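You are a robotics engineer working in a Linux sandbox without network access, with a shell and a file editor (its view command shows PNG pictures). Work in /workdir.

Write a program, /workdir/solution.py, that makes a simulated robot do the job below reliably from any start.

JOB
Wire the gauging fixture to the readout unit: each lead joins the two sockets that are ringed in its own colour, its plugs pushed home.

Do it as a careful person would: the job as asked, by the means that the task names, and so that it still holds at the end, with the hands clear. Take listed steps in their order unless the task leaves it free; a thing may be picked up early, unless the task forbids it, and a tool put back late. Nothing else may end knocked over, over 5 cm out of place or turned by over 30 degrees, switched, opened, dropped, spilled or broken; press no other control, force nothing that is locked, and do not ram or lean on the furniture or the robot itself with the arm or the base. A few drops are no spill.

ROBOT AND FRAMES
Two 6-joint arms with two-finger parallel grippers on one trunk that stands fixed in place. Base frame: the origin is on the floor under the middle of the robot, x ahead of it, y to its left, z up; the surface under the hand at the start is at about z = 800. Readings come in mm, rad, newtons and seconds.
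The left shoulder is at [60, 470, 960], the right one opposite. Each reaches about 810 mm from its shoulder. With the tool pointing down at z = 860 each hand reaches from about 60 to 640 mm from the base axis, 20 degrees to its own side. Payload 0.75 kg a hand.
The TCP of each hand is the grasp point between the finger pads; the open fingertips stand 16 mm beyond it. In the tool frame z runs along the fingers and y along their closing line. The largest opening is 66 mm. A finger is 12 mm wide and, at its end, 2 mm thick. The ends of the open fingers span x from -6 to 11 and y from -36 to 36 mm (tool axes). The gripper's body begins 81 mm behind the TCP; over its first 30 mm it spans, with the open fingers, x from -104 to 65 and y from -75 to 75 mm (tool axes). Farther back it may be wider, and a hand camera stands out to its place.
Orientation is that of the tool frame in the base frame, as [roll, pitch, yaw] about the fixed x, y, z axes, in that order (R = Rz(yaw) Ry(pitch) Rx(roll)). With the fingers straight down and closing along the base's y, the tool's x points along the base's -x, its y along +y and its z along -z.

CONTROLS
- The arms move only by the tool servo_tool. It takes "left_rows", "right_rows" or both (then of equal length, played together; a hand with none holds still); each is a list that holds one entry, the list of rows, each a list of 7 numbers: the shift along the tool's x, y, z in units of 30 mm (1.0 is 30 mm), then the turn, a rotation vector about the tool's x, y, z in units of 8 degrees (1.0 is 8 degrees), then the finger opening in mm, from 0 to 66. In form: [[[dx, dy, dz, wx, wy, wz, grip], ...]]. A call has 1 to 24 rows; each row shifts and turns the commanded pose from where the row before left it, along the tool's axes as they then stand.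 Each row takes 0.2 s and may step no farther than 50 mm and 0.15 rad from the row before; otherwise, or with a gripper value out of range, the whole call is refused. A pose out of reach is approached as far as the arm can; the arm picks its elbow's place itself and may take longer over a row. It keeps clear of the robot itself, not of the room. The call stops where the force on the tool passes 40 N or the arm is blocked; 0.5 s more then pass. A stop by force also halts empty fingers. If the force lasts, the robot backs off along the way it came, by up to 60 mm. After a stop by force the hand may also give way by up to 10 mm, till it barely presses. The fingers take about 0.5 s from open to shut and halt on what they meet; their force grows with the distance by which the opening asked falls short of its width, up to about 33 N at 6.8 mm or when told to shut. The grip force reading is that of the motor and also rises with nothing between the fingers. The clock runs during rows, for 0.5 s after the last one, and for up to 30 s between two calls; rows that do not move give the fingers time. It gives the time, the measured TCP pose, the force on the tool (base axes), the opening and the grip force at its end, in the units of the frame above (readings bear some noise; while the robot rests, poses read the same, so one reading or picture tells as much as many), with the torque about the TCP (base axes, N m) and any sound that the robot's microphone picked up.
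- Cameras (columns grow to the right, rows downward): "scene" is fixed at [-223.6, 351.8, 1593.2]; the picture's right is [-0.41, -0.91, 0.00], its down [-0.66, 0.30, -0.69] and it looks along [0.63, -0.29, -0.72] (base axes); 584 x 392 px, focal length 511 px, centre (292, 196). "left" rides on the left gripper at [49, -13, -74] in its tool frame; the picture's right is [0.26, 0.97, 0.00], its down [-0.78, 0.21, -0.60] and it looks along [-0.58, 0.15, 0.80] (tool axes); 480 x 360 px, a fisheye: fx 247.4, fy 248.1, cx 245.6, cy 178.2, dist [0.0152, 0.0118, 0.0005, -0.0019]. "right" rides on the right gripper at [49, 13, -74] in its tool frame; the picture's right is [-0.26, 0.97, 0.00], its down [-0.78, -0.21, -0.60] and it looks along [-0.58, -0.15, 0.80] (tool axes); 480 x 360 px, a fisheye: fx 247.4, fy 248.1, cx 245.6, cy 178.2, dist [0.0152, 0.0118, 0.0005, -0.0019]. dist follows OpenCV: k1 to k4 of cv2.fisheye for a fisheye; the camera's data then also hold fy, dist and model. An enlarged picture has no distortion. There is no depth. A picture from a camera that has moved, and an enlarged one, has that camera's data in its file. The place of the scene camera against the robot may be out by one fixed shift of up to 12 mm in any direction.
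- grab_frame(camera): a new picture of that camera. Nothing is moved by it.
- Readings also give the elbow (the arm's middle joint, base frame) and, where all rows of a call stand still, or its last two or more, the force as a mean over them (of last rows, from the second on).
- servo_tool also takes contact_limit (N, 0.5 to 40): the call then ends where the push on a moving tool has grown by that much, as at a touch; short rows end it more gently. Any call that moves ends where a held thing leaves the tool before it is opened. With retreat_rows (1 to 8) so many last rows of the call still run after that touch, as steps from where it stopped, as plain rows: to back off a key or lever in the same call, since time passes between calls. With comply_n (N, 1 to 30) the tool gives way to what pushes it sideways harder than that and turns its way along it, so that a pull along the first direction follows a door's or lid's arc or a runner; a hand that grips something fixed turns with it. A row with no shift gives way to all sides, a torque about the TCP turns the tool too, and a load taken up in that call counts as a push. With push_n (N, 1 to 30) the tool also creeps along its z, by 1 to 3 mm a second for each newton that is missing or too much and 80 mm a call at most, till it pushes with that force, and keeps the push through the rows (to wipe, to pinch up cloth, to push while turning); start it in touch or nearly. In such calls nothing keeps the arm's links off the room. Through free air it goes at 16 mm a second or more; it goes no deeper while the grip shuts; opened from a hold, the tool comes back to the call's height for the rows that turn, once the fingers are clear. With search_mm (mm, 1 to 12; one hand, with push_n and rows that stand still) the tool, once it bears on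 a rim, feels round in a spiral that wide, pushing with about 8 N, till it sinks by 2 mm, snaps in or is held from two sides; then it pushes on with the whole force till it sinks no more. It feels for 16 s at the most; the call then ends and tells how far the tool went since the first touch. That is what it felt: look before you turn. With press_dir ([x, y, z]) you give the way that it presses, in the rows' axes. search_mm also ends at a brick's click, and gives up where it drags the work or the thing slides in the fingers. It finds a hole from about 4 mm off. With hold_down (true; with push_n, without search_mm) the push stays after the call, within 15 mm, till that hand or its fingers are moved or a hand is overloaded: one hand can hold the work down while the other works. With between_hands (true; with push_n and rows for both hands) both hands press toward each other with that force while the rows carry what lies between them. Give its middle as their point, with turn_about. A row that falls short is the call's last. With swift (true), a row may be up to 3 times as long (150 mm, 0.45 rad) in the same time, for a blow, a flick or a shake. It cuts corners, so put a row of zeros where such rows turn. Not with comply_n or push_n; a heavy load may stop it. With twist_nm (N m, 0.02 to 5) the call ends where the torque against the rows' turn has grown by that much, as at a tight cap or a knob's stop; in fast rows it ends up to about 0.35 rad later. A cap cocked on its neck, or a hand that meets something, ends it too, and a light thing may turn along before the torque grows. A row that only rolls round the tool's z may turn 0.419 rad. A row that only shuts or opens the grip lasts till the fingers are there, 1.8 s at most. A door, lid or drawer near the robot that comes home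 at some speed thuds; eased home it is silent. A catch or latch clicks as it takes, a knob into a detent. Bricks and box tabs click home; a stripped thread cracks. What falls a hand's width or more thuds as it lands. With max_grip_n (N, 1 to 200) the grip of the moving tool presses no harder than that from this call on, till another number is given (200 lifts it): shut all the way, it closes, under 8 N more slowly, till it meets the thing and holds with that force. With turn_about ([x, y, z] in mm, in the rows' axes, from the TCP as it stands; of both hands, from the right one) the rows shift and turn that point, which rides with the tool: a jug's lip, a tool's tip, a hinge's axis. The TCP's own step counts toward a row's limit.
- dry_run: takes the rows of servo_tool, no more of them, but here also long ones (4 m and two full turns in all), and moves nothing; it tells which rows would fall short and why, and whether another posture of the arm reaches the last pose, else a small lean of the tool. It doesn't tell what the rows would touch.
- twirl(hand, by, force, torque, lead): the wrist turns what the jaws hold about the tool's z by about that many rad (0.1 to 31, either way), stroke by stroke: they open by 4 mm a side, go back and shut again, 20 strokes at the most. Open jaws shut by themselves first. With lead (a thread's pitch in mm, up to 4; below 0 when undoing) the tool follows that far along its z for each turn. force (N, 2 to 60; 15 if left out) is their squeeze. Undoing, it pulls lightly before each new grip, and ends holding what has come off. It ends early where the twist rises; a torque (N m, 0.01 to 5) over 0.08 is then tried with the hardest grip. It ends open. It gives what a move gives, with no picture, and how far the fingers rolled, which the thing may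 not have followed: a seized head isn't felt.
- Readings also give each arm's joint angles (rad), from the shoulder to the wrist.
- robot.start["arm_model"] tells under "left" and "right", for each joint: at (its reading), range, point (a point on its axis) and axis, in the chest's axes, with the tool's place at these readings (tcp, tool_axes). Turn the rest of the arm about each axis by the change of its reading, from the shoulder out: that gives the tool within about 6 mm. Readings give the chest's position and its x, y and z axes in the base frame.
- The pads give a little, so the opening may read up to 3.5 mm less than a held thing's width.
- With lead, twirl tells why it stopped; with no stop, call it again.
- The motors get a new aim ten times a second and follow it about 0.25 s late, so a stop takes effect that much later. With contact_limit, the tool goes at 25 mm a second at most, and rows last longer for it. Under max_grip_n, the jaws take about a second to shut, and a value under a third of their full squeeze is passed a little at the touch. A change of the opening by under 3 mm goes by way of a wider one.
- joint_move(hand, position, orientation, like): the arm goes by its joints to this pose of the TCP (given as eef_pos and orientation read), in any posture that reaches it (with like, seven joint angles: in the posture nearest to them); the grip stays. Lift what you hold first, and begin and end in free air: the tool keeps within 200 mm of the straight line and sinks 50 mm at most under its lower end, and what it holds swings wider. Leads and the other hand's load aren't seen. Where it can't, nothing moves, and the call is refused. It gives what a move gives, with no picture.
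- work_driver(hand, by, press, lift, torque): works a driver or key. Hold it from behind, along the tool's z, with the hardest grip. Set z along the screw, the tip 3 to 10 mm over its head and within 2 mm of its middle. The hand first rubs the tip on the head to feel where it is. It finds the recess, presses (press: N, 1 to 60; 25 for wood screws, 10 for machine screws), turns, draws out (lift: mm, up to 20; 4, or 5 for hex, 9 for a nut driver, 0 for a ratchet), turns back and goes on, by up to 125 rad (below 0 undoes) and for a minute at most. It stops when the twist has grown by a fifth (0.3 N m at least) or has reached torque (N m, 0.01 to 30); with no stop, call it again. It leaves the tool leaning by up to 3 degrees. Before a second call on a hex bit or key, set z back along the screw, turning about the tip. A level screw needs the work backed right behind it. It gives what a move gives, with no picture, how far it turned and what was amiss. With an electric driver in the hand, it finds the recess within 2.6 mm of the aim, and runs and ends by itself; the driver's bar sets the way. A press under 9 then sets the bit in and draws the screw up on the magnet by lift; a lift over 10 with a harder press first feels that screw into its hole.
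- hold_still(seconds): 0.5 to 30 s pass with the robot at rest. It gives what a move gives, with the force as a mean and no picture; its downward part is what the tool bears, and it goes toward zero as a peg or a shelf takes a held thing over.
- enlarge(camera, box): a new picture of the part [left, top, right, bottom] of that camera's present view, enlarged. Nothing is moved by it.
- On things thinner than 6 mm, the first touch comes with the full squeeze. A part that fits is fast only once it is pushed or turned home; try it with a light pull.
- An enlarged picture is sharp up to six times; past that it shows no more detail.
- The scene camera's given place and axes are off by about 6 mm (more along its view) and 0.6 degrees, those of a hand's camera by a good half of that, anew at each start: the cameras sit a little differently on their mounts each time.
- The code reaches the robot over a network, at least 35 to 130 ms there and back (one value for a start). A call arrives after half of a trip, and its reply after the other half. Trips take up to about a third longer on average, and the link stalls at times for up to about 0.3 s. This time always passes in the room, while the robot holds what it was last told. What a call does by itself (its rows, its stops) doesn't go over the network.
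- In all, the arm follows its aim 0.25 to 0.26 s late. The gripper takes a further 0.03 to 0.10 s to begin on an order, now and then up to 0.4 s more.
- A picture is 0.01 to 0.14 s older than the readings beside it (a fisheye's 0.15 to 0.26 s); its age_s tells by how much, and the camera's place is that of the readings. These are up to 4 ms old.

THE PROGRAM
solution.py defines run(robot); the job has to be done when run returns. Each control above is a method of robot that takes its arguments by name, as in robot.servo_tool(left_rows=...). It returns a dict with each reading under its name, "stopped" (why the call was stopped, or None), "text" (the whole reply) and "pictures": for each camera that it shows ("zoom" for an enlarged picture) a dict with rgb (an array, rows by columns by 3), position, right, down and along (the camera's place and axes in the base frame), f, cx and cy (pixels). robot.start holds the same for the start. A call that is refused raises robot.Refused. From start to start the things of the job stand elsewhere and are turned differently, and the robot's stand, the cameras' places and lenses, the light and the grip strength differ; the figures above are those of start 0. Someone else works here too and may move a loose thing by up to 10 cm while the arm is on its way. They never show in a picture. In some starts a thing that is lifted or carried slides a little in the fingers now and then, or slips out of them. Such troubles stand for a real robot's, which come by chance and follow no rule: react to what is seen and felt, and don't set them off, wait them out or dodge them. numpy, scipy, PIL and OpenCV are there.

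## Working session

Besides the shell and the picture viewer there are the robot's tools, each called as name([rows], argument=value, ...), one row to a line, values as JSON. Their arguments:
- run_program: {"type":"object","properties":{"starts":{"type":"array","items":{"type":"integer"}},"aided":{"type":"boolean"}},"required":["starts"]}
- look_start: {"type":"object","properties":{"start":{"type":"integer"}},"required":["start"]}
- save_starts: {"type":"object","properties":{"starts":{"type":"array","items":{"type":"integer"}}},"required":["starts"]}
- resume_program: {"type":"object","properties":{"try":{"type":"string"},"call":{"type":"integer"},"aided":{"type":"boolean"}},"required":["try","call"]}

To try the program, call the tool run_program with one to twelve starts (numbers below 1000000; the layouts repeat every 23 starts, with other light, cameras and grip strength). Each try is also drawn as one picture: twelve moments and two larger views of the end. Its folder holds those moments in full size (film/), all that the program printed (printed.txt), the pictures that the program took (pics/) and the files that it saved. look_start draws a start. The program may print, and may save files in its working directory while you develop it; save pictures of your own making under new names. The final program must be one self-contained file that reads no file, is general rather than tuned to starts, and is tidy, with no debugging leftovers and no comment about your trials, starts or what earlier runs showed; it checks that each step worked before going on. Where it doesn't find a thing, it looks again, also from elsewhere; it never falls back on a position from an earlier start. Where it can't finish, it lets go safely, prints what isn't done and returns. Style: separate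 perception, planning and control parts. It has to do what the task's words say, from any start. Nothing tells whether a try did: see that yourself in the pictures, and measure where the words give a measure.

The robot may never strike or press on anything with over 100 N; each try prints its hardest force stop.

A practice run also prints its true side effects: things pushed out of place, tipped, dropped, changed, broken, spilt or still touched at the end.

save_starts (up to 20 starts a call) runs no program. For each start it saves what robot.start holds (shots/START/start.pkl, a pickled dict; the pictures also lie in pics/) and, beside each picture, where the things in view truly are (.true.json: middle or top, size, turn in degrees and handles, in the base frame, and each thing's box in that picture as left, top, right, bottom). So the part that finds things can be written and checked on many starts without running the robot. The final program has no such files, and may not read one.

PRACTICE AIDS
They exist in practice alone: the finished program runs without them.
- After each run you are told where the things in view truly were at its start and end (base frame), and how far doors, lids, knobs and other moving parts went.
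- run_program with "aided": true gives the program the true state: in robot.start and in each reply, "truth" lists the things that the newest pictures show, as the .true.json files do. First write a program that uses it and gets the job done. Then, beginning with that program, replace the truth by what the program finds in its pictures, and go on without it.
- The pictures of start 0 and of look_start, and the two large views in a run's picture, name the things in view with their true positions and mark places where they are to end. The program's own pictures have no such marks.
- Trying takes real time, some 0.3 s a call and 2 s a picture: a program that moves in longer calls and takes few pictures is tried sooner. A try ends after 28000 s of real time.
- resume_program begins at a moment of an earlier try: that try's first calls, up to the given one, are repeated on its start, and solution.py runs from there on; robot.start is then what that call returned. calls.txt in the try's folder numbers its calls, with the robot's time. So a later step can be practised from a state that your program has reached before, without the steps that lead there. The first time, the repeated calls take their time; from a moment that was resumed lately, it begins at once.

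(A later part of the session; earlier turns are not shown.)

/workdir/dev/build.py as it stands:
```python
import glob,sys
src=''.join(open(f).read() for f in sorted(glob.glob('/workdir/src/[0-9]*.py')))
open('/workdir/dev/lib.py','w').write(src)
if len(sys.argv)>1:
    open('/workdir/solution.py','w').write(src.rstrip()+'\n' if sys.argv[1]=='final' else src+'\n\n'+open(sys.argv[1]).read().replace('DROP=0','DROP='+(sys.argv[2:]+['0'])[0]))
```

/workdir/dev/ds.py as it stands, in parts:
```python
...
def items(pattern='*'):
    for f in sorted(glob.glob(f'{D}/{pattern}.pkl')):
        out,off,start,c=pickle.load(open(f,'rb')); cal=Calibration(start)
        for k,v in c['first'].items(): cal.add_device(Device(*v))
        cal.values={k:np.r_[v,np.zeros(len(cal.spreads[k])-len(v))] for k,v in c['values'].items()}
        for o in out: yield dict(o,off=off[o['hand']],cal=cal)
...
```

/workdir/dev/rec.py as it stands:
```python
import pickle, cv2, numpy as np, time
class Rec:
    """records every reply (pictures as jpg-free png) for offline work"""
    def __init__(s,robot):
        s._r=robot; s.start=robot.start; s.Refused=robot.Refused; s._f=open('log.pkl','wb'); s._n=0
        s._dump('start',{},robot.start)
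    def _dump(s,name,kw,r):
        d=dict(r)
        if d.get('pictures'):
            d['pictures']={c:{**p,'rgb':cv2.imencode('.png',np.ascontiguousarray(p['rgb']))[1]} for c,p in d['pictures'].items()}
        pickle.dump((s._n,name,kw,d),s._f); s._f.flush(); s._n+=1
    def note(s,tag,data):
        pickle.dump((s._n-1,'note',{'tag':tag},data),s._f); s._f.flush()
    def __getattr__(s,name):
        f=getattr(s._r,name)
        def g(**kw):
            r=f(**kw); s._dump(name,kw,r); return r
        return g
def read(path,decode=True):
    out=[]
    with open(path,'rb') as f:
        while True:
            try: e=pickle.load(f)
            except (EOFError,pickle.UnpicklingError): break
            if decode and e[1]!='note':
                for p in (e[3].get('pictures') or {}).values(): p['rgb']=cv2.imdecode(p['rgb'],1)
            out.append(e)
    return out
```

run_program(starts=[1000,1001,1002,1003,1004,1005,1006,1007,1008,1009,1010,1011])

```text
start 1000: the program ran to its end; ended at 487 s after 248 calls; force stops 0; side effects: none; picture: runs/036_start1000/film.png
truly, at the start (base frame, mm): green lead middle [251.0, 60.0, 802.0]; green plug middle [251.0, 309.0, 806.0], turned -1.0 degrees; green plug middle [244.0, -188.0, 806.0], turned 179.0 degrees; red lead middle [295.0, 70.0, 803.0]; red plug middle [292.0, 314.0, 806.0], turned 0.0 degrees; red plug middle [292.0, -174.0, 806.0], turned 180.0 degrees; blue lead middle [325.0, 70.0, 803.0]; blue plug middle [321.0, 319.0, 806.0], turned 0.0 degrees; blue plug middle [321.0, -179.0, 806.0], turned 180.0 degrees; yellow lead middle [360.0, 82.0, 803.0]; yellow plug middle [360.0, 326.0, 806.0], turned -1.0 degrees; yellow plug middle [352.0, -161.0, 806.0], turned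 179.0 degrees; dial arm middle [588.0, 266.0, 925.0], turned to -0.0 degrees (shut 0.0, open 100.0); drill bush middle [334.0, -290.0, 815.0], turned -90.0 degrees; drill bush middle [370.0, -290.0, 815.0], turned -90.0 degrees; drill bush middle [406.0, -290.0, 815.0], turned -90.0 degrees
truly, at the end (base frame, mm): green lead middle [347.0, 32.0, 854.0]; green plug middle [428.0, 184.0, 881.0], turned -56.0 degrees; green plug middle [378.0, -125.0, 830.0], turned -97.0 degrees; red lead middle [363.0, 89.0, 863.0]; red plug middle [428.0, 264.0, 881.0], turned -56.0 degrees; red plug middle [378.0, -85.0, 830.0], turned -91.0 degrees; blue lead middle [393.0, 45.0, 881.0]; blue plug middle [428.0, 144.0, 882.0], turned -45.0 degrees; blue plug middle [378.0, -45.0, 830.0], turned -85.0 degrees; yellow lead middle [386.0, 101.0, 857.0]; yellow plug middle [428.0, 225.0, 881.0], turned -48.0 degrees; yellow plug middle [378.0, -5.0, 830.0], turned -82.0 degrees; shaft blank middle [274.0, -530.0, 819.0], turned 90.0 degrees; bush plate middle [338.0, -530.0, 806.0], turned -88.0 degrees; drill bush middle [334.0, -326.0, 815.0], turned -90.0 degrees; drill bush middle [370.0, -326.0, 815.0], turned -90.0 degrees
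truly, parts that move: dial arm turns from 0 (shut) to 100 (open) degrees: -0 at the start, -0 to -0 on the way, -0 at the end; dial needle turns from 0 (shut) to 576 (open) degrees: -0.1 at the start, -0.1 to -0.1 on the way, -0.1 at the end; dial plunger slides from 0 (shut) to 8 (open) mm: -0 at the start, -0 to -0 on the way, -0 at the end
All four leads are connected.

start 1001: the program ran to its end; ended at 575 s after 286 calls; force stops 0; side effects: none; picture: runs/036_start1001/film.png
truly, at the start (base frame, mm): green lead middle [304.0, -31.0, 802.0]; green plug middle [295.0, 218.0, 806.0], turned 1.0 degrees; green plug middle [305.0, -279.0, 806.0], turned -179.0 degrees; red lead middle [342.0, -18.0, 803.0]; red plug middle [335.0, 226.0, 806.0], turned 1.0 degrees; red plug middle [341.0, -261.0, 806.0], turned -179.0 degrees; blue lead middle [362.0, -128.0, 803.0]; blue plug middle [376.0, 121.0, 806.0], turned -4.0 degrees; blue plug middle [340.0, -375.0, 806.0], turned 176.0 degrees; yellow lead middle [395.0, -48.0, 803.0]; yellow plug middle [406.0, 196.0, 806.0], turned -4.0 degrees; yellow plug middle [376.0, -290.0, 806.0], turned 176.0 degrees; drill bush middle [384.0, -390.0, 815.0], turned -90.0 degrees; drill bush middle [420.0, -390.0, 815.0], turned -90.0 degrees; drill bush middle [456.0, -390.0, 815.0], turned -90.0 degrees; drill bush middle [384.0, -426.0, 815.0], turned -90.0 degrees
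truly, at the end (base frame, mm): green lead middle [393.0, -68.0, 858.0]; green plug middle [478.0, 85.0, 881.0], turned -67.0 degrees; green plug middle [428.0, -225.0, 830.0], turned -88.0 degrees; red lead middle [415.0, -9.0, 866.0]; red plug middle [478.0, 165.0, 881.0], turned -54.0 degrees; red plug middle [428.0, -185.0, 830.0], turned -92.0 degrees; blue lead middle [413.0, -84.0, 852.0]; blue plug middle [478.0, 44.0, 881.0], turned 131.0 degrees; blue plug middle [428.0, -145.0, 830.0], turned -91.0 degrees; yellow lead middle [416.0, 4.0, 864.0]; yellow plug middle [478.0, 125.0, 881.0], turned 160.0 degrees; yellow plug middle [428.0, -105.0, 830.0], turned -90.0 degrees; drill bush middle [384.0, -426.0, 815.0], turned -90.0 degrees; thumb nut middle [323.0, -430.0, 807.0], turned -90.0 degrees; drill bush middle [420.0, -426.0, 815.0], turned -90.0 degrees; drill bush middle [384.0, -390.0, 815.0], turned -90.0 degrees
truly, parts that move: dial needle turns from 0 (shut) to 576 (open) degrees: -0.1 at the start, -0.1 to -0.1 on the way, -0.1 at the end; dial arm turns from 0 (shut) to 100 (open) degrees: -0 at the start, -0 to -0 on the way, -0 at the end; dial plunger slides from 0 (shut) to 8 (open) mm: -0 at the start, -0 to -0 on the way, -0 at the end; right bench drawer slides from 0 (shut) to 340 (open) mm: 0 at the start, 0 to 0 on the way, 0 at the end
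All four leads are connected.

start 1002: the program ran to its end; ended at 500 s after 252 calls; force stops 0; side effects: none; picture: runs/036_start1002/film.png
truly, at the start (base frame, mm): green lead middle [264.0, 79.0, 802.0]; green plug middle [260.0, 328.0, 806.0], turned 0.0 degrees; green plug middle [259.0, -169.0, 806.0], turned 180.0 degrees; red lead middle [335.0, 150.0, 804.0]; red plug middle [371.0, 390.0, 806.0], turned -4.0 degrees; red plug middle [286.0, -87.0, 806.0], turned 171.0 degrees; blue lead middle [312.0, 73.0, 803.0]; blue plug middle [299.0, 322.0, 806.0], turned 2.0 degrees; blue plug middle [318.0, -176.0, 806.0], turned -178.0 degrees; yellow lead middle [356.0, 72.0, 802.0]; yellow plug middle [333.0, 314.0, 806.0], turned 10.0 degrees; yellow plug middle [357.0, -172.0, 806.0], turned -179.0 degrees; dial arm middle [588.0, 266.0, 925.0], turned to -0.0 degrees (shut 0.0, open 100.0); drill bush middle [334.0, -290.0, 815.0], turned -90.0 degrees; drill bush middle [370.0, -290.0, 815.0], turned -90.0 degrees; drill bush middle [406.0, -290.0, 815.0], turned -90.0 degrees
truly, at the end (base frame, mm): green lead middle [354.0, 33.0, 860.0]; green plug middle [428.0, 185.0, 881.0], turned 8.0 degrees; green plug middle [378.0, -125.0, 830.0], turned -91.0 degrees; red lead middle [367.0, 98.0, 837.0]; red plug middle [428.0, 265.0, 881.0], turned -27.0 degrees; red plug middle [378.0, -85.0, 830.0], turned -91.0 degrees; blue lead middle [365.0, 50.0, 852.0]; blue plug middle [428.0, 145.0, 881.0], turned 33.0 degrees; blue plug middle [378.0, -45.0, 830.0], turned -96.0 degrees; yellow lead middle [387.0, 106.0, 849.0]; yellow plug middle [428.0, 225.0, 881.0], turned 22.0 degrees; yellow plug middle [378.0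, -5.0, 830.0], turned 100.0 degrees; shaft blank middle [274.0, -530.0, 819.0], turned 90.0 degrees; bush plate middle [338.0, -530.0, 806.0], turned -89.0 degrees; drill bush middle [334.0, -326.0, 815.0], turned -90.0 degrees; drill bush middle [370.0, -326.0, 815.0], turned -90.0 degrees
truly, parts that move: dial arm turns from 0 (shut) to 100 (open) degrees: -0 at the start, -0 to -0 on the way, -0 at the end; dial needle turns from 0 (shut) to 576 (open) degrees: -0.1 at the start, -0.1 to -0.1 on the way, -0.1 at the end; dial plunger slides from 0 (shut) to 8 (open) mm: -0 at the start, -0 to -0 on the way, -0 at the end
All four leads are connected.

start 1003: the program ran to its end; ended at 479 s after 241 calls; force stops 0; side effects: none; picture: runs/036_start1003/film.png
truly, at the start (base frame, mm): green lead middle [304.0, -51.0, 802.0]; green plug middle [295.0, 198.0, 806.0], turned 1.0 degrees; green plug middle [305.0, -299.0, 806.0], turned -179.0 degrees; red lead middle [345.0, -30.0, 803.0]; red plug middle [342.0, 214.0, 806.0], turned 0.0 degrees; red plug middle [342.0, -274.0, 806.0], turned 180.0 degrees; blue lead middle [375.0, -30.0, 803.0]; blue plug middle [371.0, 219.0, 806.0], turned 0.0 degrees; blue plug middle [371.0, -279.0, 806.0], turned 180.0 degrees; yellow lead middle [415.0, -28.0, 803.0]; yellow plug middle [409.0, 216.0, 806.0], turned 0.0 degrees; yellow plug middle [413.0, -272.0, 806.0], turned -180.0 degrees; dial arm middle [638.0, 166.0, 925.0], turned to -0.0 degrees (shut 0.0, open 100.0); drill bush middle [384.0, -390.0, 815.0], turned -90.0 degrees; drill bush middle [420.0, -390.0, 815.0], turned -90.0 degrees; drill bush middle [456.0, -390.0, 815.0], turned -90.0 degrees
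truly, at the end (base frame, mm): green lead middle [414.0, -67.0, 854.0]; green plug middle [478.0, 84.0, 881.0], turned -50.0 degrees; green plug middle [428.0, -225.0, 830.0], turned -88.0 degrees; red lead middle [410.0, -13.0, 856.0]; red plug middle [478.0, 164.0, 881.0], turned -35.0 degrees; red plug middle [428.0, -185.0, 830.0], turned -91.0 degrees; blue lead middle [437.0, -67.0, 861.0]; blue plug middle [478.0, 44.0, 881.0], turned -34.0 degrees; blue plug middle [428.0, -145.0, 830.0], turned -84.0 degrees; yellow lead middle [449.0, -6.0, 875.0]; yellow plug middle [478.0, 125.0, 881.0], turned 0.0 degrees; yellow plug middle [428.0, -105.0, 830.0], turned 85.0 degrees; drill bush middle [384.0, -426.0, 815.0], turned -90.0 degrees; thumb nut middle [323.0, -430.0, 807.0], turned -90.0 degrees; drill bush middle [420.0, -426.0, 815.0], turned -90.0 degrees; drill bush middle [384.0, -390.0, 815.0], turned -90.0 degrees
truly, parts that move: dial arm turns from 0 (shut) to 100 (open) degrees: -0 at the start, -0 to -0 on the way, -0 at the end; dial needle turns from 0 (shut) to 576 (open) degrees: -0.1 at the start, -0.1 to -0.1 on the way, -0.1 at the end; dial plunger slides from 0 (shut) to 8 (open) mm: -0 at the start, -0 to -0 on the way, -0 at the end; right bench drawer slides from 0 (shut) to 340 (open) mm: 0 at the start, 0 to 0 on the way, 0 at the end
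All four leads are connected.

start 1004: the program ran to its end; ended at 483 s after 248 calls; force stops 0; side effects: none; picture: runs/036_start1004/film.png
truly, at the start (base frame, mm): green lead middle [320.0, 129.0, 802.0]; green plug middle [321.0, 378.0, 806.0], turned -1.0 degrees; green plug middle [311.0, -120.0, 806.0], turned 179.0 degrees; red lead middle [338.0, 56.0, 803.0]; red plug middle [336.0, 300.0, 806.0], turned 0.0 degrees; red plug middle [333.0, -188.0, 806.0], turned 180.0 degrees; blue lead middle [375.0, 70.0, 803.0]; blue plug middle [371.0, 319.0, 806.0], turned 0.0 degrees; blue plug middle [371.0, -179.0, 806.0], turned 180.0 degrees; yellow lead middle [416.0, 64.0, 803.0]; yellow plug middle [407.0, 308.0, 806.0], turned 1.0 degrees; yellow plug middle [417.0, -180.0, 806.0], turned -179.0 degrees; drill bush middle [384.0, -290.0, 815.0], turned -90.0 degrees; dial arm middle [638.0, 266.0, 925.0], turned to -0.0 degrees (shut 0.0, open 100.0); dial plunger middle [625.0, 270.0, 874.0], slid to -0.0 (shut 0.0, open 8.0); drill bush middle [420.0, -290.0, 815.0], turned -90.0 degrees
truly, at the end (base frame, mm): green lead middle [415.0, 35.0, 859.0]; green plug middle [478.0, 185.0, 881.0], turned -55.0 degrees; green plug middle [428.0, -125.0, 830.0], turned -88.0 degrees; red lead middle [405.0, 88.0, 863.0]; red plug middle [478.0, 265.0, 881.0], turned -60.0 degrees; red plug middle [428.0, -85.0, 830.0], turned -91.0 degrees; blue lead middle [432.0, 36.0, 854.0]; blue plug middle [478.0, 145.0, 881.0], turned 7.0 degrees; blue plug middle [428.0, -45.0, 830.0], turned -82.0 degrees; yellow lead middle [449.0, 94.0, 876.0]; yellow plug middle [478.0, 225.0, 881.0], turned 11.0 degrees; yellow plug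 middle [428.0, -5.0, 831.0], turned 74.0 degrees; shaft blank middle [324.0, -530.0, 819.0], turned 90.0 degrees; bush plate middle [388.0, -530.0, 806.0], turned -88.0 degrees; drill bush middle [384.0, -326.0, 815.0], turned -90.0 degrees; thumb nut middle [323.0, -330.0, 807.0], turned -90.0 degrees
truly, parts that move: dial arm turns from 0 (shut) to 100 (open) degrees: -0 at the start, -0 to -0 on the way, -0 at the end; dial plunger slides from 0 (shut) to 8 (open) mm: -0 at the start, -0 to -0 on the way, -0 at the end; dial needle turns from 0 (shut) to 576 (open) degrees: -0.1 at the start, -0.1 to -0.1 on the way, -0.1 at the end; right bench drawer slides from 0 (shut) to 340 (open) mm: 0 at the start, 0 to 0 on the way, 0 at the end
All four leads are connected.

start 1005: the program ran to its end; ended at 489 s after 244 calls; force stops 0; side effects: none; picture: runs/036_start1005/film.png
truly, at the start (base frame, mm): green lead middle [358.0, -36.0, 802.0]; green plug middle [352.0, 213.0, 806.0], turned 1.0 degrees; green plug middle [357.0, -285.0, 806.0], turned -179.0 degrees; red lead middle [395.0, -30.0, 803.0]; red plug middle [392.0, 214.0, 806.0], turned 0.0 degrees; red plug middle [392.0, -274.0, 806.0], turned 180.0 degrees; blue lead middle [425.0, -30.0, 803.0]; blue plug middle [421.0, 219.0, 806.0], turned 0.0 degrees; blue plug middle [421.0, -279.0, 806.0], turned 180.0 degrees; yellow lead middle [453.0, -30.0, 803.0]; yellow plug middle [450.0, 214.0, 806.0], turned 0.0 degrees; yellow plug middle [450.0, -274.0, 806.0], turned 180.0 degrees; drill bush middle [434.0, -390.0, 815.0], turned -90.0 degrees; drill bush middle [470.0, -390.0, 815.0], turned -90.0 degrees; drill bush middle [434.0, -426.0, 815.0],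 turned -90.0 degrees; thumb nut middle [373.0, -430.0, 807.0], turned -90.0 degrees
truly, at the end (base frame, mm): green lead middle [455.0, -67.0, 850.0]; green plug middle [528.0, 85.0, 881.0], turned 6.0 degrees; green plug middle [478.0, -225.0, 830.0], turned -89.0 degrees; red lead middle [461.0, -5.0, 837.0]; red plug middle [528.0, 165.0, 881.0], turned -60.0 degrees; red plug middle [478.0, -185.0, 830.0], turned -93.0 degrees; blue lead middle [479.0, -53.0, 881.0]; blue plug middle [528.0, 45.0, 881.0], turned -64.0 degrees; blue plug middle [478.0, -145.0, 830.0], turned -91.0 degrees; yellow lead middle [476.0, 3.0, 850.0]; yellow plug middle [528.0, 125.0, 881.0], turned -39.0 degrees; yellow plug middle [478.0, -105.0, 830.0], turned -99.0 degrees; thumb nut middle [373.0, -430.0, 807.0], turned -90.0 degrees; drill bush middle [434.0, -426.0, 815.0], turned -90.0 degrees; shaft blank middle [374.0, -630.0, 819.0], turned 90.0 degrees; drill bush middle [434.0, -390.0, 815.0], turned -90.0 degrees
truly, parts that move: dial needle turns from 0 (shut) to 576 (open) degrees: -0.1 at the start, -0.1 to -0.1 on the way, -0.1 at the end; dial arm turns from 0 (shut) to 100 (open) degrees: -0 at the start, -0 to -0 on the way, -0 at the end; dial plunger slides from 0 (shut) to 8 (open) mm: -0 at the start, -0 to -0 on the way, -0 at the end
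All four leads are connected.

start 1006: the program ran to its end; ended at 476 s after 240 calls; force stops 0; side effects: none; picture: runs/036_start1006/film.png
truly, at the start (base frame, mm): green lead middle [252.0, 35.0, 802.0]; green plug middle [252.0, 284.0, 806.0], turned -1.0 degrees; green plug middle [245.0, -213.0, 806.0], turned 179.0 degrees; red lead middle [290.0, 19.0, 803.0]; red plug middle [290.0, 263.0, 806.0], turned -1.0 degrees; red plug middle [283.0, -224.0, 806.0], turned 179.0 degrees; blue lead middle [325.0, 20.0, 803.0]; blue plug middle [321.0, 269.0, 806.0], turned 0.0 degrees; blue plug middle [321.0, -229.0, 806.0], turned 180.0 degrees; yellow lead middle [350.0, -42.0, 803.0]; yellow plug middle [341.0, 202.0, 806.0], turned 1.0 degrees; yellow plug middle [351.0, -286.0, 806.0], turned -179.0 degrees; dial arm middle [588.0, 216.0, 925.0], turned to -0.0 degrees (shut 0.0, open 100.0); drill bush middle [334.0, -340.0, 815.0], turned -90.0 degrees; drill bush middle [370.0, -340.0, 815.0], turned -90.0 degrees; drill bush middle [406.0, -340.0, 815.0], turned -90.0 degrees
truly, at the end (base frame, mm): green lead middle [345.0, -18.0, 858.0]; green plug middle [428.0, 135.0, 881.0], turned -56.0 degrees; green plug middle [378.0, -175.0, 830.0], turned -91.0 degrees; red lead middle [369.0, 37.0, 873.0]; red plug middle [428.0, 215.0, 881.0], turned -52.0 degrees; red plug middle [378.0, -135.0, 830.0], turned -91.0 degrees; blue lead middle [398.0, -8.0, 868.0]; blue plug middle [428.0, 95.0, 881.0], turned 46.0 degrees; blue plug middle [378.0, -95.0, 830.0], turned -83.0 degrees; yellow lead middle [373.0, 41.0, 864.0]; yellow plug middle [428.0, 174.0, 882.0], turned 158.0 degrees; yellow plug middle [378.0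, -55.0, 830.0], turned -88.0 degrees; shaft blank middle [274.0, -580.0, 819.0], turned 90.0 degrees; bush plate middle [338.0, -580.0, 806.0], turned -88.0 degrees; drill bush middle [334.0, -376.0, 815.0], turned -90.0 degrees; drill bush middle [370.0, -376.0, 815.0], turned -90.0 degrees
truly, parts that move: dial arm turns from 0 (shut) to 100 (open) degrees: -0 at the start, -0 to -0 on the way, -0 at the end; dial needle turns from 0 (shut) to 576 (open) degrees: -0.1 at the start, -0.1 to -0.1 on the way, -0.1 at the end; dial plunger slides from 0 (shut) to 8 (open) mm: -0 at the start, -0 to -0 on the way, -0 at the end
All four leads are connected.

start 1007: the program ran to its end; ended at 475 s after 240 calls; force stops 0; side effects: none; picture: runs/036_start1007/film.png
truly, at the start (base frame, mm): green lead middle [316.0, -80.0, 802.0]; green plug middle [313.0, 169.0, 806.0], turned 0.0 degrees; green plug middle [313.0, -329.0, 806.0], turned 180.0 degrees; red lead middle [345.0, -80.0, 803.0]; red plug middle [342.0, 164.0, 806.0], turned 0.0 degrees; red plug middle [342.0, -324.0, 806.0], turned 180.0 degrees; blue lead middle [375.0, -80.0, 803.0]; blue plug middle [371.0, 169.0, 806.0], turned 0.0 degrees; blue plug middle [371.0, -329.0, 806.0], turned 180.0 degrees; yellow lead middle [418.0, -101.0, 803.0]; yellow plug middle [414.0, 143.0, 806.0], turned 0.0 degrees; yellow plug middle [414.0, -345.0, 806.0], turned 180.0 degrees; drill bush middle [384.0, -440.0, 815.0], turned -90.0 degrees; drill bush middle [420.0, -440.0, 815.0], turned -90.0 degrees; drill bush middle [456.0, -440.0, 815.0], turned -90.0 degrees; drill bush middle [384.0, -476.0, 815.0], turned -90.0 degrees
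truly, at the end (base frame, mm): green lead middle [394.0, -118.0, 857.0]; green plug middle [478.0, 35.0, 881.0], turned -60.0 degrees; green plug middle [428.0, -275.0, 830.0], turned 97.0 degrees; red lead middle [407.0, -58.0, 867.0]; red plug middle [478.0, 115.0, 881.0], turned -85.0 degrees; red plug middle [428.0, -235.0, 830.0], turned -91.0 degrees; blue lead middle [443.0, -112.0, 863.0]; blue plug middle [478.0, -5.0, 881.0], turned 57.0 degrees; blue plug middle [428.0, -195.0, 830.0], turned -94.0 degrees; yellow lead middle [420.0, -51.0, 850.0]; yellow plug middle [478.0, 75.0, 881.0], turned -78.0 degrees; yellow plug middle [427.0, -155.0, 831.0], turned 71.0 degrees; drill bush middle [384.0, -476.0, 815.0], turned -90.0 degrees; thumb nut middle [323.0, -480.0, 807.0], turned -90.0 degrees; drill bush middle [384.0, -440.0, 815.0], turned -90.0 degrees; drill bush middle [420.0, -476.0, 815.0], turned -90.0 degrees
truly, parts that move: dial needle turns from 0 (shut) to 576 (open) degrees: -0.1 at the start, -0.1 to -0.1 on the way, -0.1 at the end; dial arm turns from 0 (shut) to 100 (open) degrees: -0 at the start, -0 to -0 on the way, -0 at the end; dial plunger slides from 0 (shut) to 8 (open) mm: -0 at the start, -0 to -0 on the way, -0 at the end; right bench drawer slides from 0 (shut) to 340 (open) mm: 0 at the start, 0 to 0 on the way, 0 at the end
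All four leads are connected.

start 1008: the program ran to its end; ended at 553 s after 268 calls; force stops 0; side effects: none; picture: runs/036_start1008/film.png
truly, at the start (base frame, mm): green lead middle [308.0, 33.0, 802.0]; green plug middle [297.0, 282.0, 806.0], turned 2.0 degrees; green plug middle [311.0, -215.0, 806.0], turned -178.0 degrees; red lead middle [345.0, 20.0, 803.0]; red plug middle [342.0, 264.0, 806.0], turned 0.0 degrees; red plug middle [342.0, -224.0, 806.0], turned 180.0 degrees; blue lead middle [375.0, 20.0, 803.0]; blue plug middle [371.0, 269.0, 806.0], turned 0.0 degrees; blue plug middle [371.0, -229.0, 806.0], turned 180.0 degrees; yellow lead middle [428.0, 66.0, 803.0]; yellow plug middle [443.0, 309.0, 806.0], turned -8.0 degrees; yellow plug middle [408.0, -177.0, 806.0], turned 176.0 degrees; drill bush middle [384.0, -340.0, 815.0], turned -90.0 degrees; thumb nut middle [323.0, -380.0, 807.0], turned -90.0 degrees; drill bush middle [384.0, -376.0, 815.0], turned -90.0 degrees; dial arm middle [638.0, 216.0, 925.0], turned to -0.0 degrees (shut 0.0, open 100.0)
truly, at the end (base frame, mm): green lead middle [424.0, -18.0, 868.0]; green plug middle [478.0, 135.0, 881.0], turned 3.0 degrees; green plug middle [428.0, -175.0, 830.0], turned -91.0 degrees; red lead middle [412.0, 38.0, 863.0]; red plug middle [478.0, 214.0, 881.0], turned -37.0 degrees; red plug middle [428.0, -135.0, 830.0], turned -91.0 degrees; blue lead middle [441.0, 15.0, 847.0]; blue plug middle [478.0, 95.0, 881.0], turned 28.0 degrees; blue plug middle [428.0, -95.0, 830.0], turned -89.0 degrees; yellow lead middle [423.0, 51.0, 847.0]; yellow plug middle [478.0, 174.0, 881.0], turned -67.0 degrees; yellow plug middle [428.0,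 -55.0, 830.0], turned 85.0 degrees; shaft blank middle [324.0, -580.0, 819.0], turned 90.0 degrees; bush plate middle [388.0, -580.0, 806.0], turned -89.0 degrees; drill bush middle [384.0, -376.0, 815.0], turned -90.0 degrees; thumb nut middle [323.0, -380.0, 807.0], turned -90.0 degrees
truly, parts that move: dial arm turns from 0 (shut) to 100 (open) degrees: -0 at the start, -0 to -0 on the way, -0 at the end; dial needle turns from 0 (shut) to 576 (open) degrees: -0.1 at the start, -0.1 to -0.1 on the way, -0.1 at the end; dial plunger slides from 0 (shut) to 8 (open) mm: -0 at the start, -0 to -0 on the way, -0 at the end; right bench drawer slides from 0 (shut) to 340 (open) mm: 0 at the start, 0 to 0 on the way, 0 at the end
All four leads are connected.

start 1009: the program ran to its end; ended at 612 s after 299 calls; force stops 0; side effects: none; picture: runs/036_start1009/film.png
truly, at the start (base frame, mm): green lead middle [282.0, 33.0, 802.0]; green plug middle [259.0, 278.0, 806.0], turned 4.0 degrees; green plug middle [292.0, -206.0, 806.0], turned 166.0 degrees; red lead middle [285.0, 119.0, 803.0]; red plug middle [284.0, 363.0, 806.0], turned -1.0 degrees; red plug middle [265.0, -123.0, 806.0], turned 174.0 degrees; blue lead middle [325.0, 120.0, 803.0]; blue plug middle [321.0, 369.0, 806.0], turned 0.0 degrees; blue plug middle [321.0, -129.0, 806.0], turned 179.0 degrees; yellow lead middle [371.0, 134.0, 803.0]; yellow plug middle [367.0, 378.0, 806.0], turned 0.0 degrees; yellow plug middle [367.0, -110.0, 806.0], turned 180.0 degrees; dial arm middle [588.0, 316.0, 925.0], turned to -0.0 degrees (shut 0.0, open 100.0); drill bush middle [334.0, -240.0, 815.0], turned -90.0 degrees; drill bush middle [370.0, -240.0, 815.0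], turned -90.0 degrees; drill bush middle [406.0, -240.0, 815.0], turned -90.0 degrees
truly, at the end (base frame, mm): green lead middle [397.0, 76.0, 877.0]; green plug middle [428.0, 235.0, 881.0], turned -59.0 degrees; green plug middle [377.0, -74.0, 830.0], turned -91.0 degrees; red lead middle [367.0, 139.0, 861.0]; red plug middle [428.0, 315.0, 881.0], turned -29.0 degrees; red plug middle [378.0, -34.0, 830.0], turned -91.0 degrees; blue lead middle [360.0, 74.0, 851.0]; blue plug middle [428.0, 195.0, 881.0], turned 27.0 degrees; blue plug middle [378.0, 5.0, 830.0], turned -87.0 degrees; yellow lead middle [390.0, 141.0, 877.0]; yellow plug middle [428.0, 275.0, 881.0], turned 8.0 degrees; yellow plug middle [378.0, 45.0, 830.0], turned 95.0 degrees; shaft blank middle [274.0, -480.0, 819.0], turned 90.0 degrees; bush plate middle [338.0, -480.0, 806.0], turned -88.0 degrees; vee block middle [332.0, -685.0, 815.0], turned -12.0 degrees; 8 mm GO ring gauge middle [535.0, 515.0, 805.0], turned -103.0 degrees
truly, parts that move: dial arm turns from 0 (shut) to 100 (open) degrees: -0 at the start, -0 to -0 on the way, -0 at the end; dial needle turns from 0 (shut) to 576 (open) degrees: -0.1 at the start, -0.1 to -0.1 on the way, -0.1 at the end; dial plunger slides from 0 (shut) to 8 (open) mm: -0 at the start, -0 to -0 on the way, -0 at the end
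green at the readout: the plug did not go home
All four leads are connected.

start 1010: the program ran to its end; ended at 493 s after 247 calls; force stops 0; side effects: none; picture: runs/036_start1010/film.png
truly, at the start (base frame, mm): green lead middle [354.0, 21.0, 802.0]; green plug middle [344.0, 270.0, 806.0], turned 2.0 degrees; green plug middle [357.0, -227.0, 806.0], turned -179.0 degrees; red lead middle [391.0, -15.0, 803.0]; red plug middle [383.0, 229.0, 806.0], turned 1.0 degrees; red plug middle [391.0, -258.0, 806.0], turned -179.0 degrees; blue lead middle [425.0, 20.0, 803.0]; blue plug middle [421.0, 269.0, 806.0], turned 0.0 degrees; blue plug middle [421.0, -229.0, 806.0], turned 180.0 degrees; yellow lead middle [474.0, 42.0, 803.0]; yellow plug middle [484.0, 286.0, 806.0], turned -3.0 degrees; yellow plug middle [457.0, -201.0, 806.0], turned 177.0 degrees; drill bush middle [434.0, -340.0, 815.0], turned -90.0 degrees; thumb nut middle [373.0, -380.0, 807.0], turned -90.0 degrees; drill bush middle [470.0, -340.0, 815.0], turned -90.0 degrees; drill bush middle [506.0, -340.0, 815.0], turned -90.0 degrees
truly, at the end (base frame, mm): green lead middle [451.0, -20.0, 856.0]; green plug middle [528.0, 135.0, 881.0], turned -56.0 degrees; green plug middle [478.0, -175.0, 830.0], turned -91.0 degrees; red lead middle [465.0, 35.0, 852.0]; red plug middle [528.0, 215.0, 881.0], turned -12.0 degrees; red plug middle [478.0, -134.0, 830.0], turned -93.0 degrees; blue lead middle [476.0, -8.0, 861.0]; blue plug middle [528.0, 95.0, 881.0], turned -82.0 degrees; blue plug middle [478.0, -95.0, 830.0], turned -91.0 degrees; yellow lead middle [493.0, 46.0, 868.0]; yellow plug middle [528.0, 175.0, 881.0], turned -1.0 degrees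; yellow plug middle [478.0, -55.0, 830.0], turned 84.0 degrees; shaft blank middle [374.0, -580.0, 819.0], turned 90.0 degrees; thumb nut middle [373.0, -380.0, 807.0], turned -90.0 degrees; drill bush middle [434.0, -376.0, 815.0], turned -90.0 degrees; bush plate middle [438.0, -580.0, 806.0], turned -89.0 degrees
truly, parts that move: dial needle turns from 0 (shut) to 576 (open) degrees: -0.1 at the start, -0.1 to -0.1 on the way, -0.1 at the end; dial arm turns from 0 (shut) to 100 (open) degrees: -0 at the start, -0 to -0 on the way, -0 at the end; dial plunger slides from 0 (shut) to 8 (open) mm: -0 at the start, -0 to -0 on the way, -0 at the end; right bench drawer slides from 0 (shut) to 340 (open) mm: 0 at the start, 0 to 0 on the way, 0 at the end
All four leads are connected.

start 1011: the program ran to its end; ended at 502 s after 257 calls; force stops 0; side effects: none; picture: runs/036_start1011/film.png
truly, at the start (base frame, mm): green lead middle [263.0, 54.0, 802.0]; green plug middle [259.0, 303.0, 806.0], turned 1.0 degrees; green plug middle [257.0, -194.0, 806.0], turned 180.0 degrees; red lead middle [283.0, 128.0, 803.0]; red plug middle [263.0, 371.0, 806.0], turned 5.0 degrees; red plug middle [277.0, -113.0, 806.0], turned 169.0 degrees; blue lead middle [310.0, 60.0, 803.0]; blue plug middle [312.0, 309.0, 806.0], turned -1.0 degrees; blue plug middle [300.0, -189.0, 806.0], turned 177.0 degrees; yellow lead middle [364.0, 101.0, 803.0]; yellow plug middle [364.0, 345.0, 806.0], turned -1.0 degrees; yellow plug middle [357.0, -143.0, 806.0], turned 179.0 degrees; drill bush middle [334.0, -290.0, 815.0], turned -90.0 degrees; drill bush middle [370.0, -290.0, 815.0], turned -90.0 degrees; drill bush middle [406.0, -290.0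, 815.0], turned -90.0 degrees; drill bush middle [334.0, -326.0, 815.0], turned -90.0 degrees
truly, at the end (base frame, mm): green lead middle [352.0, 33.0, 850.0]; green plug middle [428.0, 185.0, 881.0], turned -53.0 degrees; green plug middle [378.0, -125.0, 830.0], turned -92.0 degrees; red lead middle [357.0, 91.0, 878.0]; red plug middle [428.0, 265.0, 881.0], turned -46.0 degrees; red plug middle [378.0, -85.0, 830.0], turned -92.0 degrees; blue lead middle [342.0, 47.0, 851.0]; blue plug middle [428.0, 145.0, 881.0], turned 136.0 degrees; blue plug middle [378.0, -45.0, 830.0], turned -88.0 degrees; yellow lead middle [389.0, 102.0, 868.0]; yellow plug middle [428.0, 225.0, 881.0], turned 13.0 degrees; yellow plug middle [378.0, -5.0, 830.0], turned 138.0 degrees; shaft blank middle [274.0, -530.0, 819.0], turned 90.0 degrees; bush plate middle [338.0, -530.0, 806.0], turned -88.0 degrees; drill bush middle [334.0, -326.0, 815.0], turned -90.0 degrees; drill bush middle [370.0, -326.0, 815.0], turned -90.0 degrees
truly, parts that move: dial arm turns from 0 (shut) to 100 (open) degrees: -0 at the start, -0 to -0 on the way, -0 at the end; dial needle turns from 0 (shut) to 576 (open) degrees: -0.1 at the start, -0.1 to -0.1 on the way, -0.1 at the end; dial plunger slides from 0 (shut) to 8 (open) mm: -0 at the start, -0 to -0 on the way, -0 at the end
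All four leads are connected.
```

```bash
cd /workdir; ls runs/036_start1009; ls runs/036_start1009/pics | grep png | tr '\n' ' '; cat dev/m.py | head -20; grep -l "" runs/*/my.txt | while read f; do n=$(echo $f | sed 's/.*start\([0-9]*\).*/\1/'); if [ $((n%23)) = 20 ]; then echo $f $(grep -c "enter -> False\|push -> False" $f); fi; done
```

```text
calls.txt
film
film.png
pics
printed.txt
solution.py
000_left.png 000_right.png 000_scene.png 008_left.png 011_left.png 013_left.png 016_left.png 020_left.png 022_left.png 025_left.png 029_left.png 036_right.png 039_right.png 041_right.png 044_right.png 048_right.png 050_right.png 053_right.png 055_right.png 058_right.png 062_right.png 065_right.png 072_left.png 075_left.png 080_left.png 082_left.png 087_right.png 090_right.png 092_zoom.png 099_zoom.png 112_right.png 114_right.png 118_right.png 121_right.png 124_zoom.png 132_zoom.png 145_zoom.png 153_zoom.png 166_zoom.png 181_zoom.png 198_zoom.png 214_zoom.png 216_zoom.png 223_zoom.png 237_zoom.png 243_zoom.png 258_left.png 260_left.png 262_zoom.png 269_zoom.png 279_left.png 282_zoom.png 289_zoom.png 299_left.png 301_zoom.png 308_zoom.png 320_zoom.png 327_zoom.png 339_zoom.png 342_zoom.png """montage: m.py out cols files..."""
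import sys, cv2, numpy as np, os
def montage(ims, cols, out=None, labels=None, scale=1.0):
    h=max(i.shape[0] for i in ims); w=max(i.shape[1] for i in ims)
    rows=(len(ims)+cols-1)//cols
    M=np.zeros((rows*h,cols*w,3),np.uint8)
    for k,i in enumerate(ims):
        i=i.copy()
        if i.ndim==2: i=cv2.cvtColor(i,cv2.COLOR_GRAY2BGR)
        if labels: 
            cv2.putText(i,str(labels[k]),(4,16),0,0.5,(0,0,0),3); cv2.putText(i,str(labels[k]),(4,16),0,0.5,(0,255,255),1)
        M[k//cols*h:k//cols*h+i.shape[0],k%cols*w:k%cols*w+i.shape[1]]=i
    if scale!=1: M=cv2.resize(M,None,fx=scale,fy=scale,interpolation=cv2.INTER_AREA if scale<1 else cv2.INTER_CUBIC)
    if out: cv2.imwrite(out,M)
    return M
if __name__=='__main__':
    fs=sys.argv[3:]
    montage([cv2.imread(f) for f in fs],int(sys.argv[2]),sys.argv[1],[os.path.basename(f)[:-4] for f in fs],float(os.environ.get('S',1)))
runs/017_start20/my.txt 0
runs/025_start319/my.txt 0
runs/026_start480/my.txt 0
runs/027_start503/my.txt 0
```

```bash
cd /workdir/runs/036_start1009/pics; S=0.7 python /workdir/dev/m.py /workdir/view/a.png 4 121_right.png 124_zoom.png 132_zoom.png 145_zoom.png 153_zoom.png 166_zoom.png 181_zoom.png 198_zoom.png 214_zoom.png 216_zoom.png 223_zoom.png 237_zoom.png
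```

```text
(no output)
```

View /workdir/view/a.png

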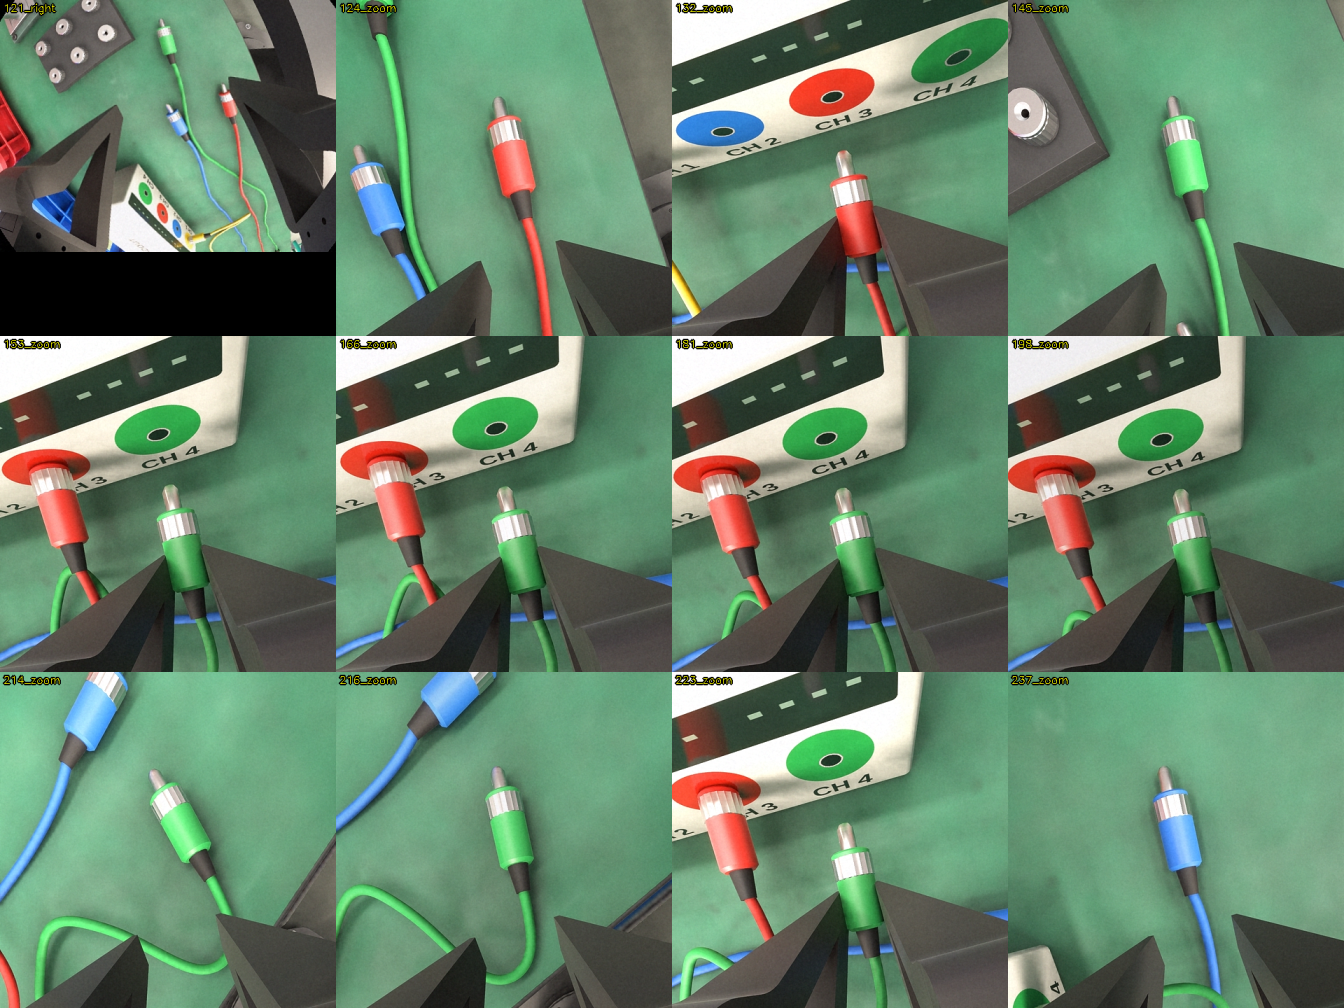

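```bash
cd /workdir; python dev/build.py dev/trace.py; sed -n '150,200p' runs/036_start1009/calls.txt | awk '{printf "%s:%s:%s ",$1,$2,substr($4,1,3)}'
```

```text
150:334.4:ser 151:336.2:ser 152:337.2:ser 153:338.8:ser 154:344.3:ser 155:345.1:ser 156:346.7:ser 157:352.1:ser 158:353.7:ser 159:355.3:ser 160:357.7:ser 161:359.9:ser 162:362.8:ser 163:362.8:enl 164:364.1:ser 165:365.7:ser 166:366.9:ser 167:371.5:ser 168:376.9:ser 169:378.5:ser 170:380.1:ser 171:382.5:ser 172:384.7:ser 173:389.0:ser 174:390.6:ser 175:392.0:ser 176:393.3:ser 177:395.6:ser 178:395.7:enl 179:398.8:ser 180:398.9:enl 181:400.8:ser 182:401.8:ser 183:403.1:ser 184:404.6:ser 185:408.0:ser 186:408.1:enl 187:409.3:ser 188:410.3:ser 189:412.1:ser 190:413.1:ser 191:414.7:ser 192:415.7:ser 193:416.9:ser 194:418.1:ser 195:419.3:ser 196:420.5:ser 197:426.2:ser 198:427.0:ser 199:427.1:enl 200:428.9:ser 
```

run_program(starts=[1009])

```text
start 1009: the program ran to its end; ended at 488 s after 237 calls; force stops 0; side effects: none; picture: runs/037_start1009/film.png
truly, at the start (base frame, mm): green lead middle [282.0, 33.0, 802.0]; green plug middle [259.0, 278.0, 806.0], turned 4.0 degrees; green plug middle [292.0, -206.0, 806.0], turned 166.0 degrees; red lead middle [285.0, 119.0, 803.0]; red plug middle [284.0, 363.0, 806.0], turned -1.0 degrees; red plug middle [265.0, -123.0, 806.0], turned 174.0 degrees; blue lead middle [325.0, 120.0, 803.0]; blue plug middle [321.0, 369.0, 806.0], turned 0.0 degrees; blue plug middle [321.0, -129.0, 806.0], turned 179.0 degrees; yellow lead middle [371.0, 134.0, 803.0]; yellow plug middle [367.0, 378.0, 806.0], turned 0.0 degrees; yellow plug middle [367.0, -110.0, 806.0], turned 180.0 degrees; dial arm middle [588.0, 316.0, 925.0], turned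 to -0.0 degrees (shut 0.0, open 100.0); drill bush middle [334.0, -240.0, 815.0], turned -90.0 degrees; drill bush middle [370.0, -240.0, 815.0], turned -90.0 degrees; drill bush middle [406.0, -240.0, 815.0], turned -90.0 degrees
truly, at the end (base frame, mm): green lead middle [368.0, 74.0, 865.0]; green plug middle [428.0, 235.0, 881.0], turned -70.0 degrees; green plug middle [378.0, -75.0, 830.0], turned -86.0 degrees; red lead middle [374.0, 138.0, 868.0]; red plug middle [428.0, 315.0, 881.0], turned -57.0 degrees; red plug middle [378.0, -34.0, 830.0], turned -91.0 degrees; blue lead middle [358.0, 76.0, 853.0]; blue plug middle [428.0, 195.0, 881.0], turned 59.0 degrees; blue plug middle [378.0, 5.0, 830.0], turned -88.0 degrees; yellow lead middle [387.0, 140.0, 874.0]; yellow plug middle [428.0, 275.0, 881.0], turned 15.0 degrees; yellow plug middle [378.0, 45.0, 830.0], turned 92.0 degrees; shaft blank middle [274.0, -480.0, 819.0], turned 90.0 degrees; bush plate middle [338.0, -480.0, 806.0], turned -88.0 degrees; vee block middle [332.0, -685.0, 815.0], turned -12.0 degrees; 8 mm GO ring gauge middle [535.0, 515.0, 805.0], turned -103.0 degrees
truly, parts that move: dial arm turns from 0 (shut) to 100 (open) degrees: -0 at the start, -0 to -0 on the way, -0 at the end; dial needle turns from 0 (shut) to 576 (open) degrees: -0.1 at the start, -0.1 to -0.1 on the way, -0.1 at the end; dial plunger slides from 0 (shut) to 8 (open) mm: -0 at the start, -0 to -0 on the way, -0 at the end
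All four leads are connected.
```

```bash
cd /workdir; sed -n '128,212p' runs/036_start1009/calls.txt | awk '{printf "%s:%s:%s ",$1,$2,substr($4,1,3)}'; echo; awk '$1>=105 && $1<=160' runs/037_start1009/my.txt | grep -v "note_plugs" | cut -c1-170
```

```text
128:287.4:ser 129:292.8:ser 130:294.6:ser 131:296.2:ser 132:298.6:ser 133:300.8:ser 134:303.7:ser 135:303.8:enl 136:305.0:ser 137:306.6:ser 138:307.6:ser 139:309.0:ser 140:314.4:ser 141:316.0:ser 142:321.4:ser 143:323.0:ser 144:324.6:ser 145:327.0:ser 146:329.2:ser 147:332.1:ser 148:332.2:enl 149:333.4:ser 150:334.4:ser 151:336.2:ser 152:337.2:ser 153:338.8:ser 154:344.3:ser 155:345.1:ser 156:346.7:ser 157:352.1:ser 158:353.7:ser 159:355.3:ser 160:357.7:ser 161:359.9:ser 162:362.8:ser 163:362.8:enl 164:364.1:ser 165:365.7:ser 166:366.9:ser 167:371.5:ser 168:376.9:ser 169:378.5:ser 170:380.1:ser 171:382.5:ser 172:384.7:ser 173:389.0:ser 174:390.6:ser 175:392.0:ser 176:393.3:ser 177:395.6:ser 178:395.7:enl 179:398.8:ser 180:398.9:enl 181:400.8:ser 182:401.8:ser 183:403.1:ser 184:404.6:ser 185:408.0:ser 186:408.1:enl 187:409.3:ser 188:410.3:ser 189:412.1:ser 190:413.1:ser 191:414.7:ser 192:415.7:ser 193:416.9:ser 194:418.1:ser 195:419.3:ser 196:420.5:ser 197:426.2:ser 198:427.0:ser 199:427.1:enl 200:428.9:ser 201:429.9:ser 202:431.3:ser 203:432.7:ser 204:437.8:ser 205:437.9:enl 206:439.4:ser 207:441.1:ser 208:442.8:ser 209:443.8:ser 210:444.7:ser 211:445.9:ser 212:447.3:ser 
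105 246.8 settle -> 0.91 [-0.3 -0.9 -0.2]
107 250.0 press -> 1.86 F11.0 [1.1 0.4 5.4]  w11.7[-14.6 -10.8   2.5]
107 250.0 enter -> True [1.1 0.4 5.4]  w11.7
108 251.0    ! servo_tool  snap
108 251.0 press -> 3.76 F12.0 [1.1 0.5 1.7] snap w11.7[-12.5  -9.7   1.2]
109 252.2 press -> 0.30 F13.0 [1.  0.5 1.4] snap w11.7[-17.9 -12.4   2.2]
110 253.4 push -> True [1.  0.4 1.5] snap w11.7
112 255.8 connect readout red -> None 
115 263.6 close_in <g [ 289.1 -218.5  806.6] h-107 p-2 s0.64> readout 21.00 -> [<g [ 290.  -219.2  807.3] h-105 p1 s0.92> <G r o21 lean30 roll0>] 
117 266.7 settle -> 0.60 [ 0.3 -1.3 -0.3]
119 269.5 take -> None <g [17.2  0.6 19.7] h0 p30 s0.92>11.7
122 277.2 find_held_plug -> <g [18.   0.  18.6] h0 p28 s0.92> 
122 277.2 line_up -> <I <g [18.   0.  18.6] h0 p28 s0.92> d[-0.  -0.2 -1.2] side[0.0, 0.0, 1.0]> 
123 278.5 settle -> 0.83 [-1.3  0.5 -0.5]
126 282.7    ! servo_tool  snap
126 282.7 press -> 4.29 F11.0 [0.9 0.9 2.8] snap w11.7[-12.4  -7.5   1.8]
126 282.7 enter -> True [0.9 0.9 2.8] snap w11.7
127 283.9 press -> 1.22 F12.0 [1.  0.9 1.6] snap w11.7[-16.3 -10.    1.8]
128 284.9 press -> -0.01 F13.0 [1.  0.9 1.6] snap w11.7[-18.7 -11.    0.7]
129 286.1 push -> True [0.9 0.7 1.6] snap w11.7
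131 288.7 connect readout green -> None 
134 295.5 close_in <b [ 322.4 -142.6  807.1] h-91 p0 s0.74> readout 21.00 -> [<b [ 324.3 -142.4  807.7] h-93 p2 s0.98> <G r o21 lean22 roll0>] 
137 299.8 settle -> 0.69 [-0.9 -0.4 -0.5]
139 302.4 take -> None <b [18.4 -0.6 17.9] h-0 p21 s0.98>11.7
141 307.5 find_held_plug -> <b [18.2 -0.  18.4] h-0 p23 s0.96> 
141 307.5 line_up -> <I <b [18.2 -0.  18.4] h-0 p23 s0.96> d[-0.  -0.2 -0.9] side[0.0, 0.0, 1.0]> 
142 309.1 settle -> 0.41 [-1.1  0.3 -0.1]
144 312.5 press -> 1.64 F11.0 [0.9 0.6 5.7]  w11.7[-14.7 -13.1   2.3]
144 312.5 enter -> True [0.9 0.6 5.7]  w11.7
145 313.5    ! servo_tool  snap
145 313.5 press -> 3.28 F12.0 [0.9 0.7 2.4] snap w11.7[-13.6 -10.7  -0.3]
146 314.7 press -> 0.98 F13.0 [1.2 0.7 1.4] snap w11.7[-18.7 -15.5   1.6]
147 315.9 press -> -0.02 F15.0 [1.1 0.7 1.4] snap w11.7[-19.1 -11.8   1.3]
148 317.1 push -> True [1.  0.5 1.5] snap w11.7
150 319.5 connect readout blue -> None 
156 335.6 leads_in_the_way <b [308.6 362.7 807.4] h94 p1 s0.97> -> [set() set()] 
158 339.1 close_in <b [308.6 362.7 807.4] h94 p1 s0.97> fixture 21.00 -> [<b [308.5 361.8 806.6] h95 p-1 s0.90> <G l o19 lean30 roll0>] 
160 342.7 settle -> 0.23 [-0.5  0.2  0. ]
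```

```bash
cd /workdir; cat > solution.py <<'EOF'
import numpy as np, cv2
def run(robot):
    s=robot.start
    print(s['t'],s['right_eef_pos'],s['right_force'],s['right_width'],s['right_joint angles'])
    r=robot.grab_frame(camera='right')
    for t in r.get('truth',[]):
        if 'plug' in str(t.get('name',t)): print({k:v for k,v in t.items() if k not in('box','size')})
    robot.enlarge(camera='right',box=[170,90,330,250])
EOF
```

```text
(no output)
```

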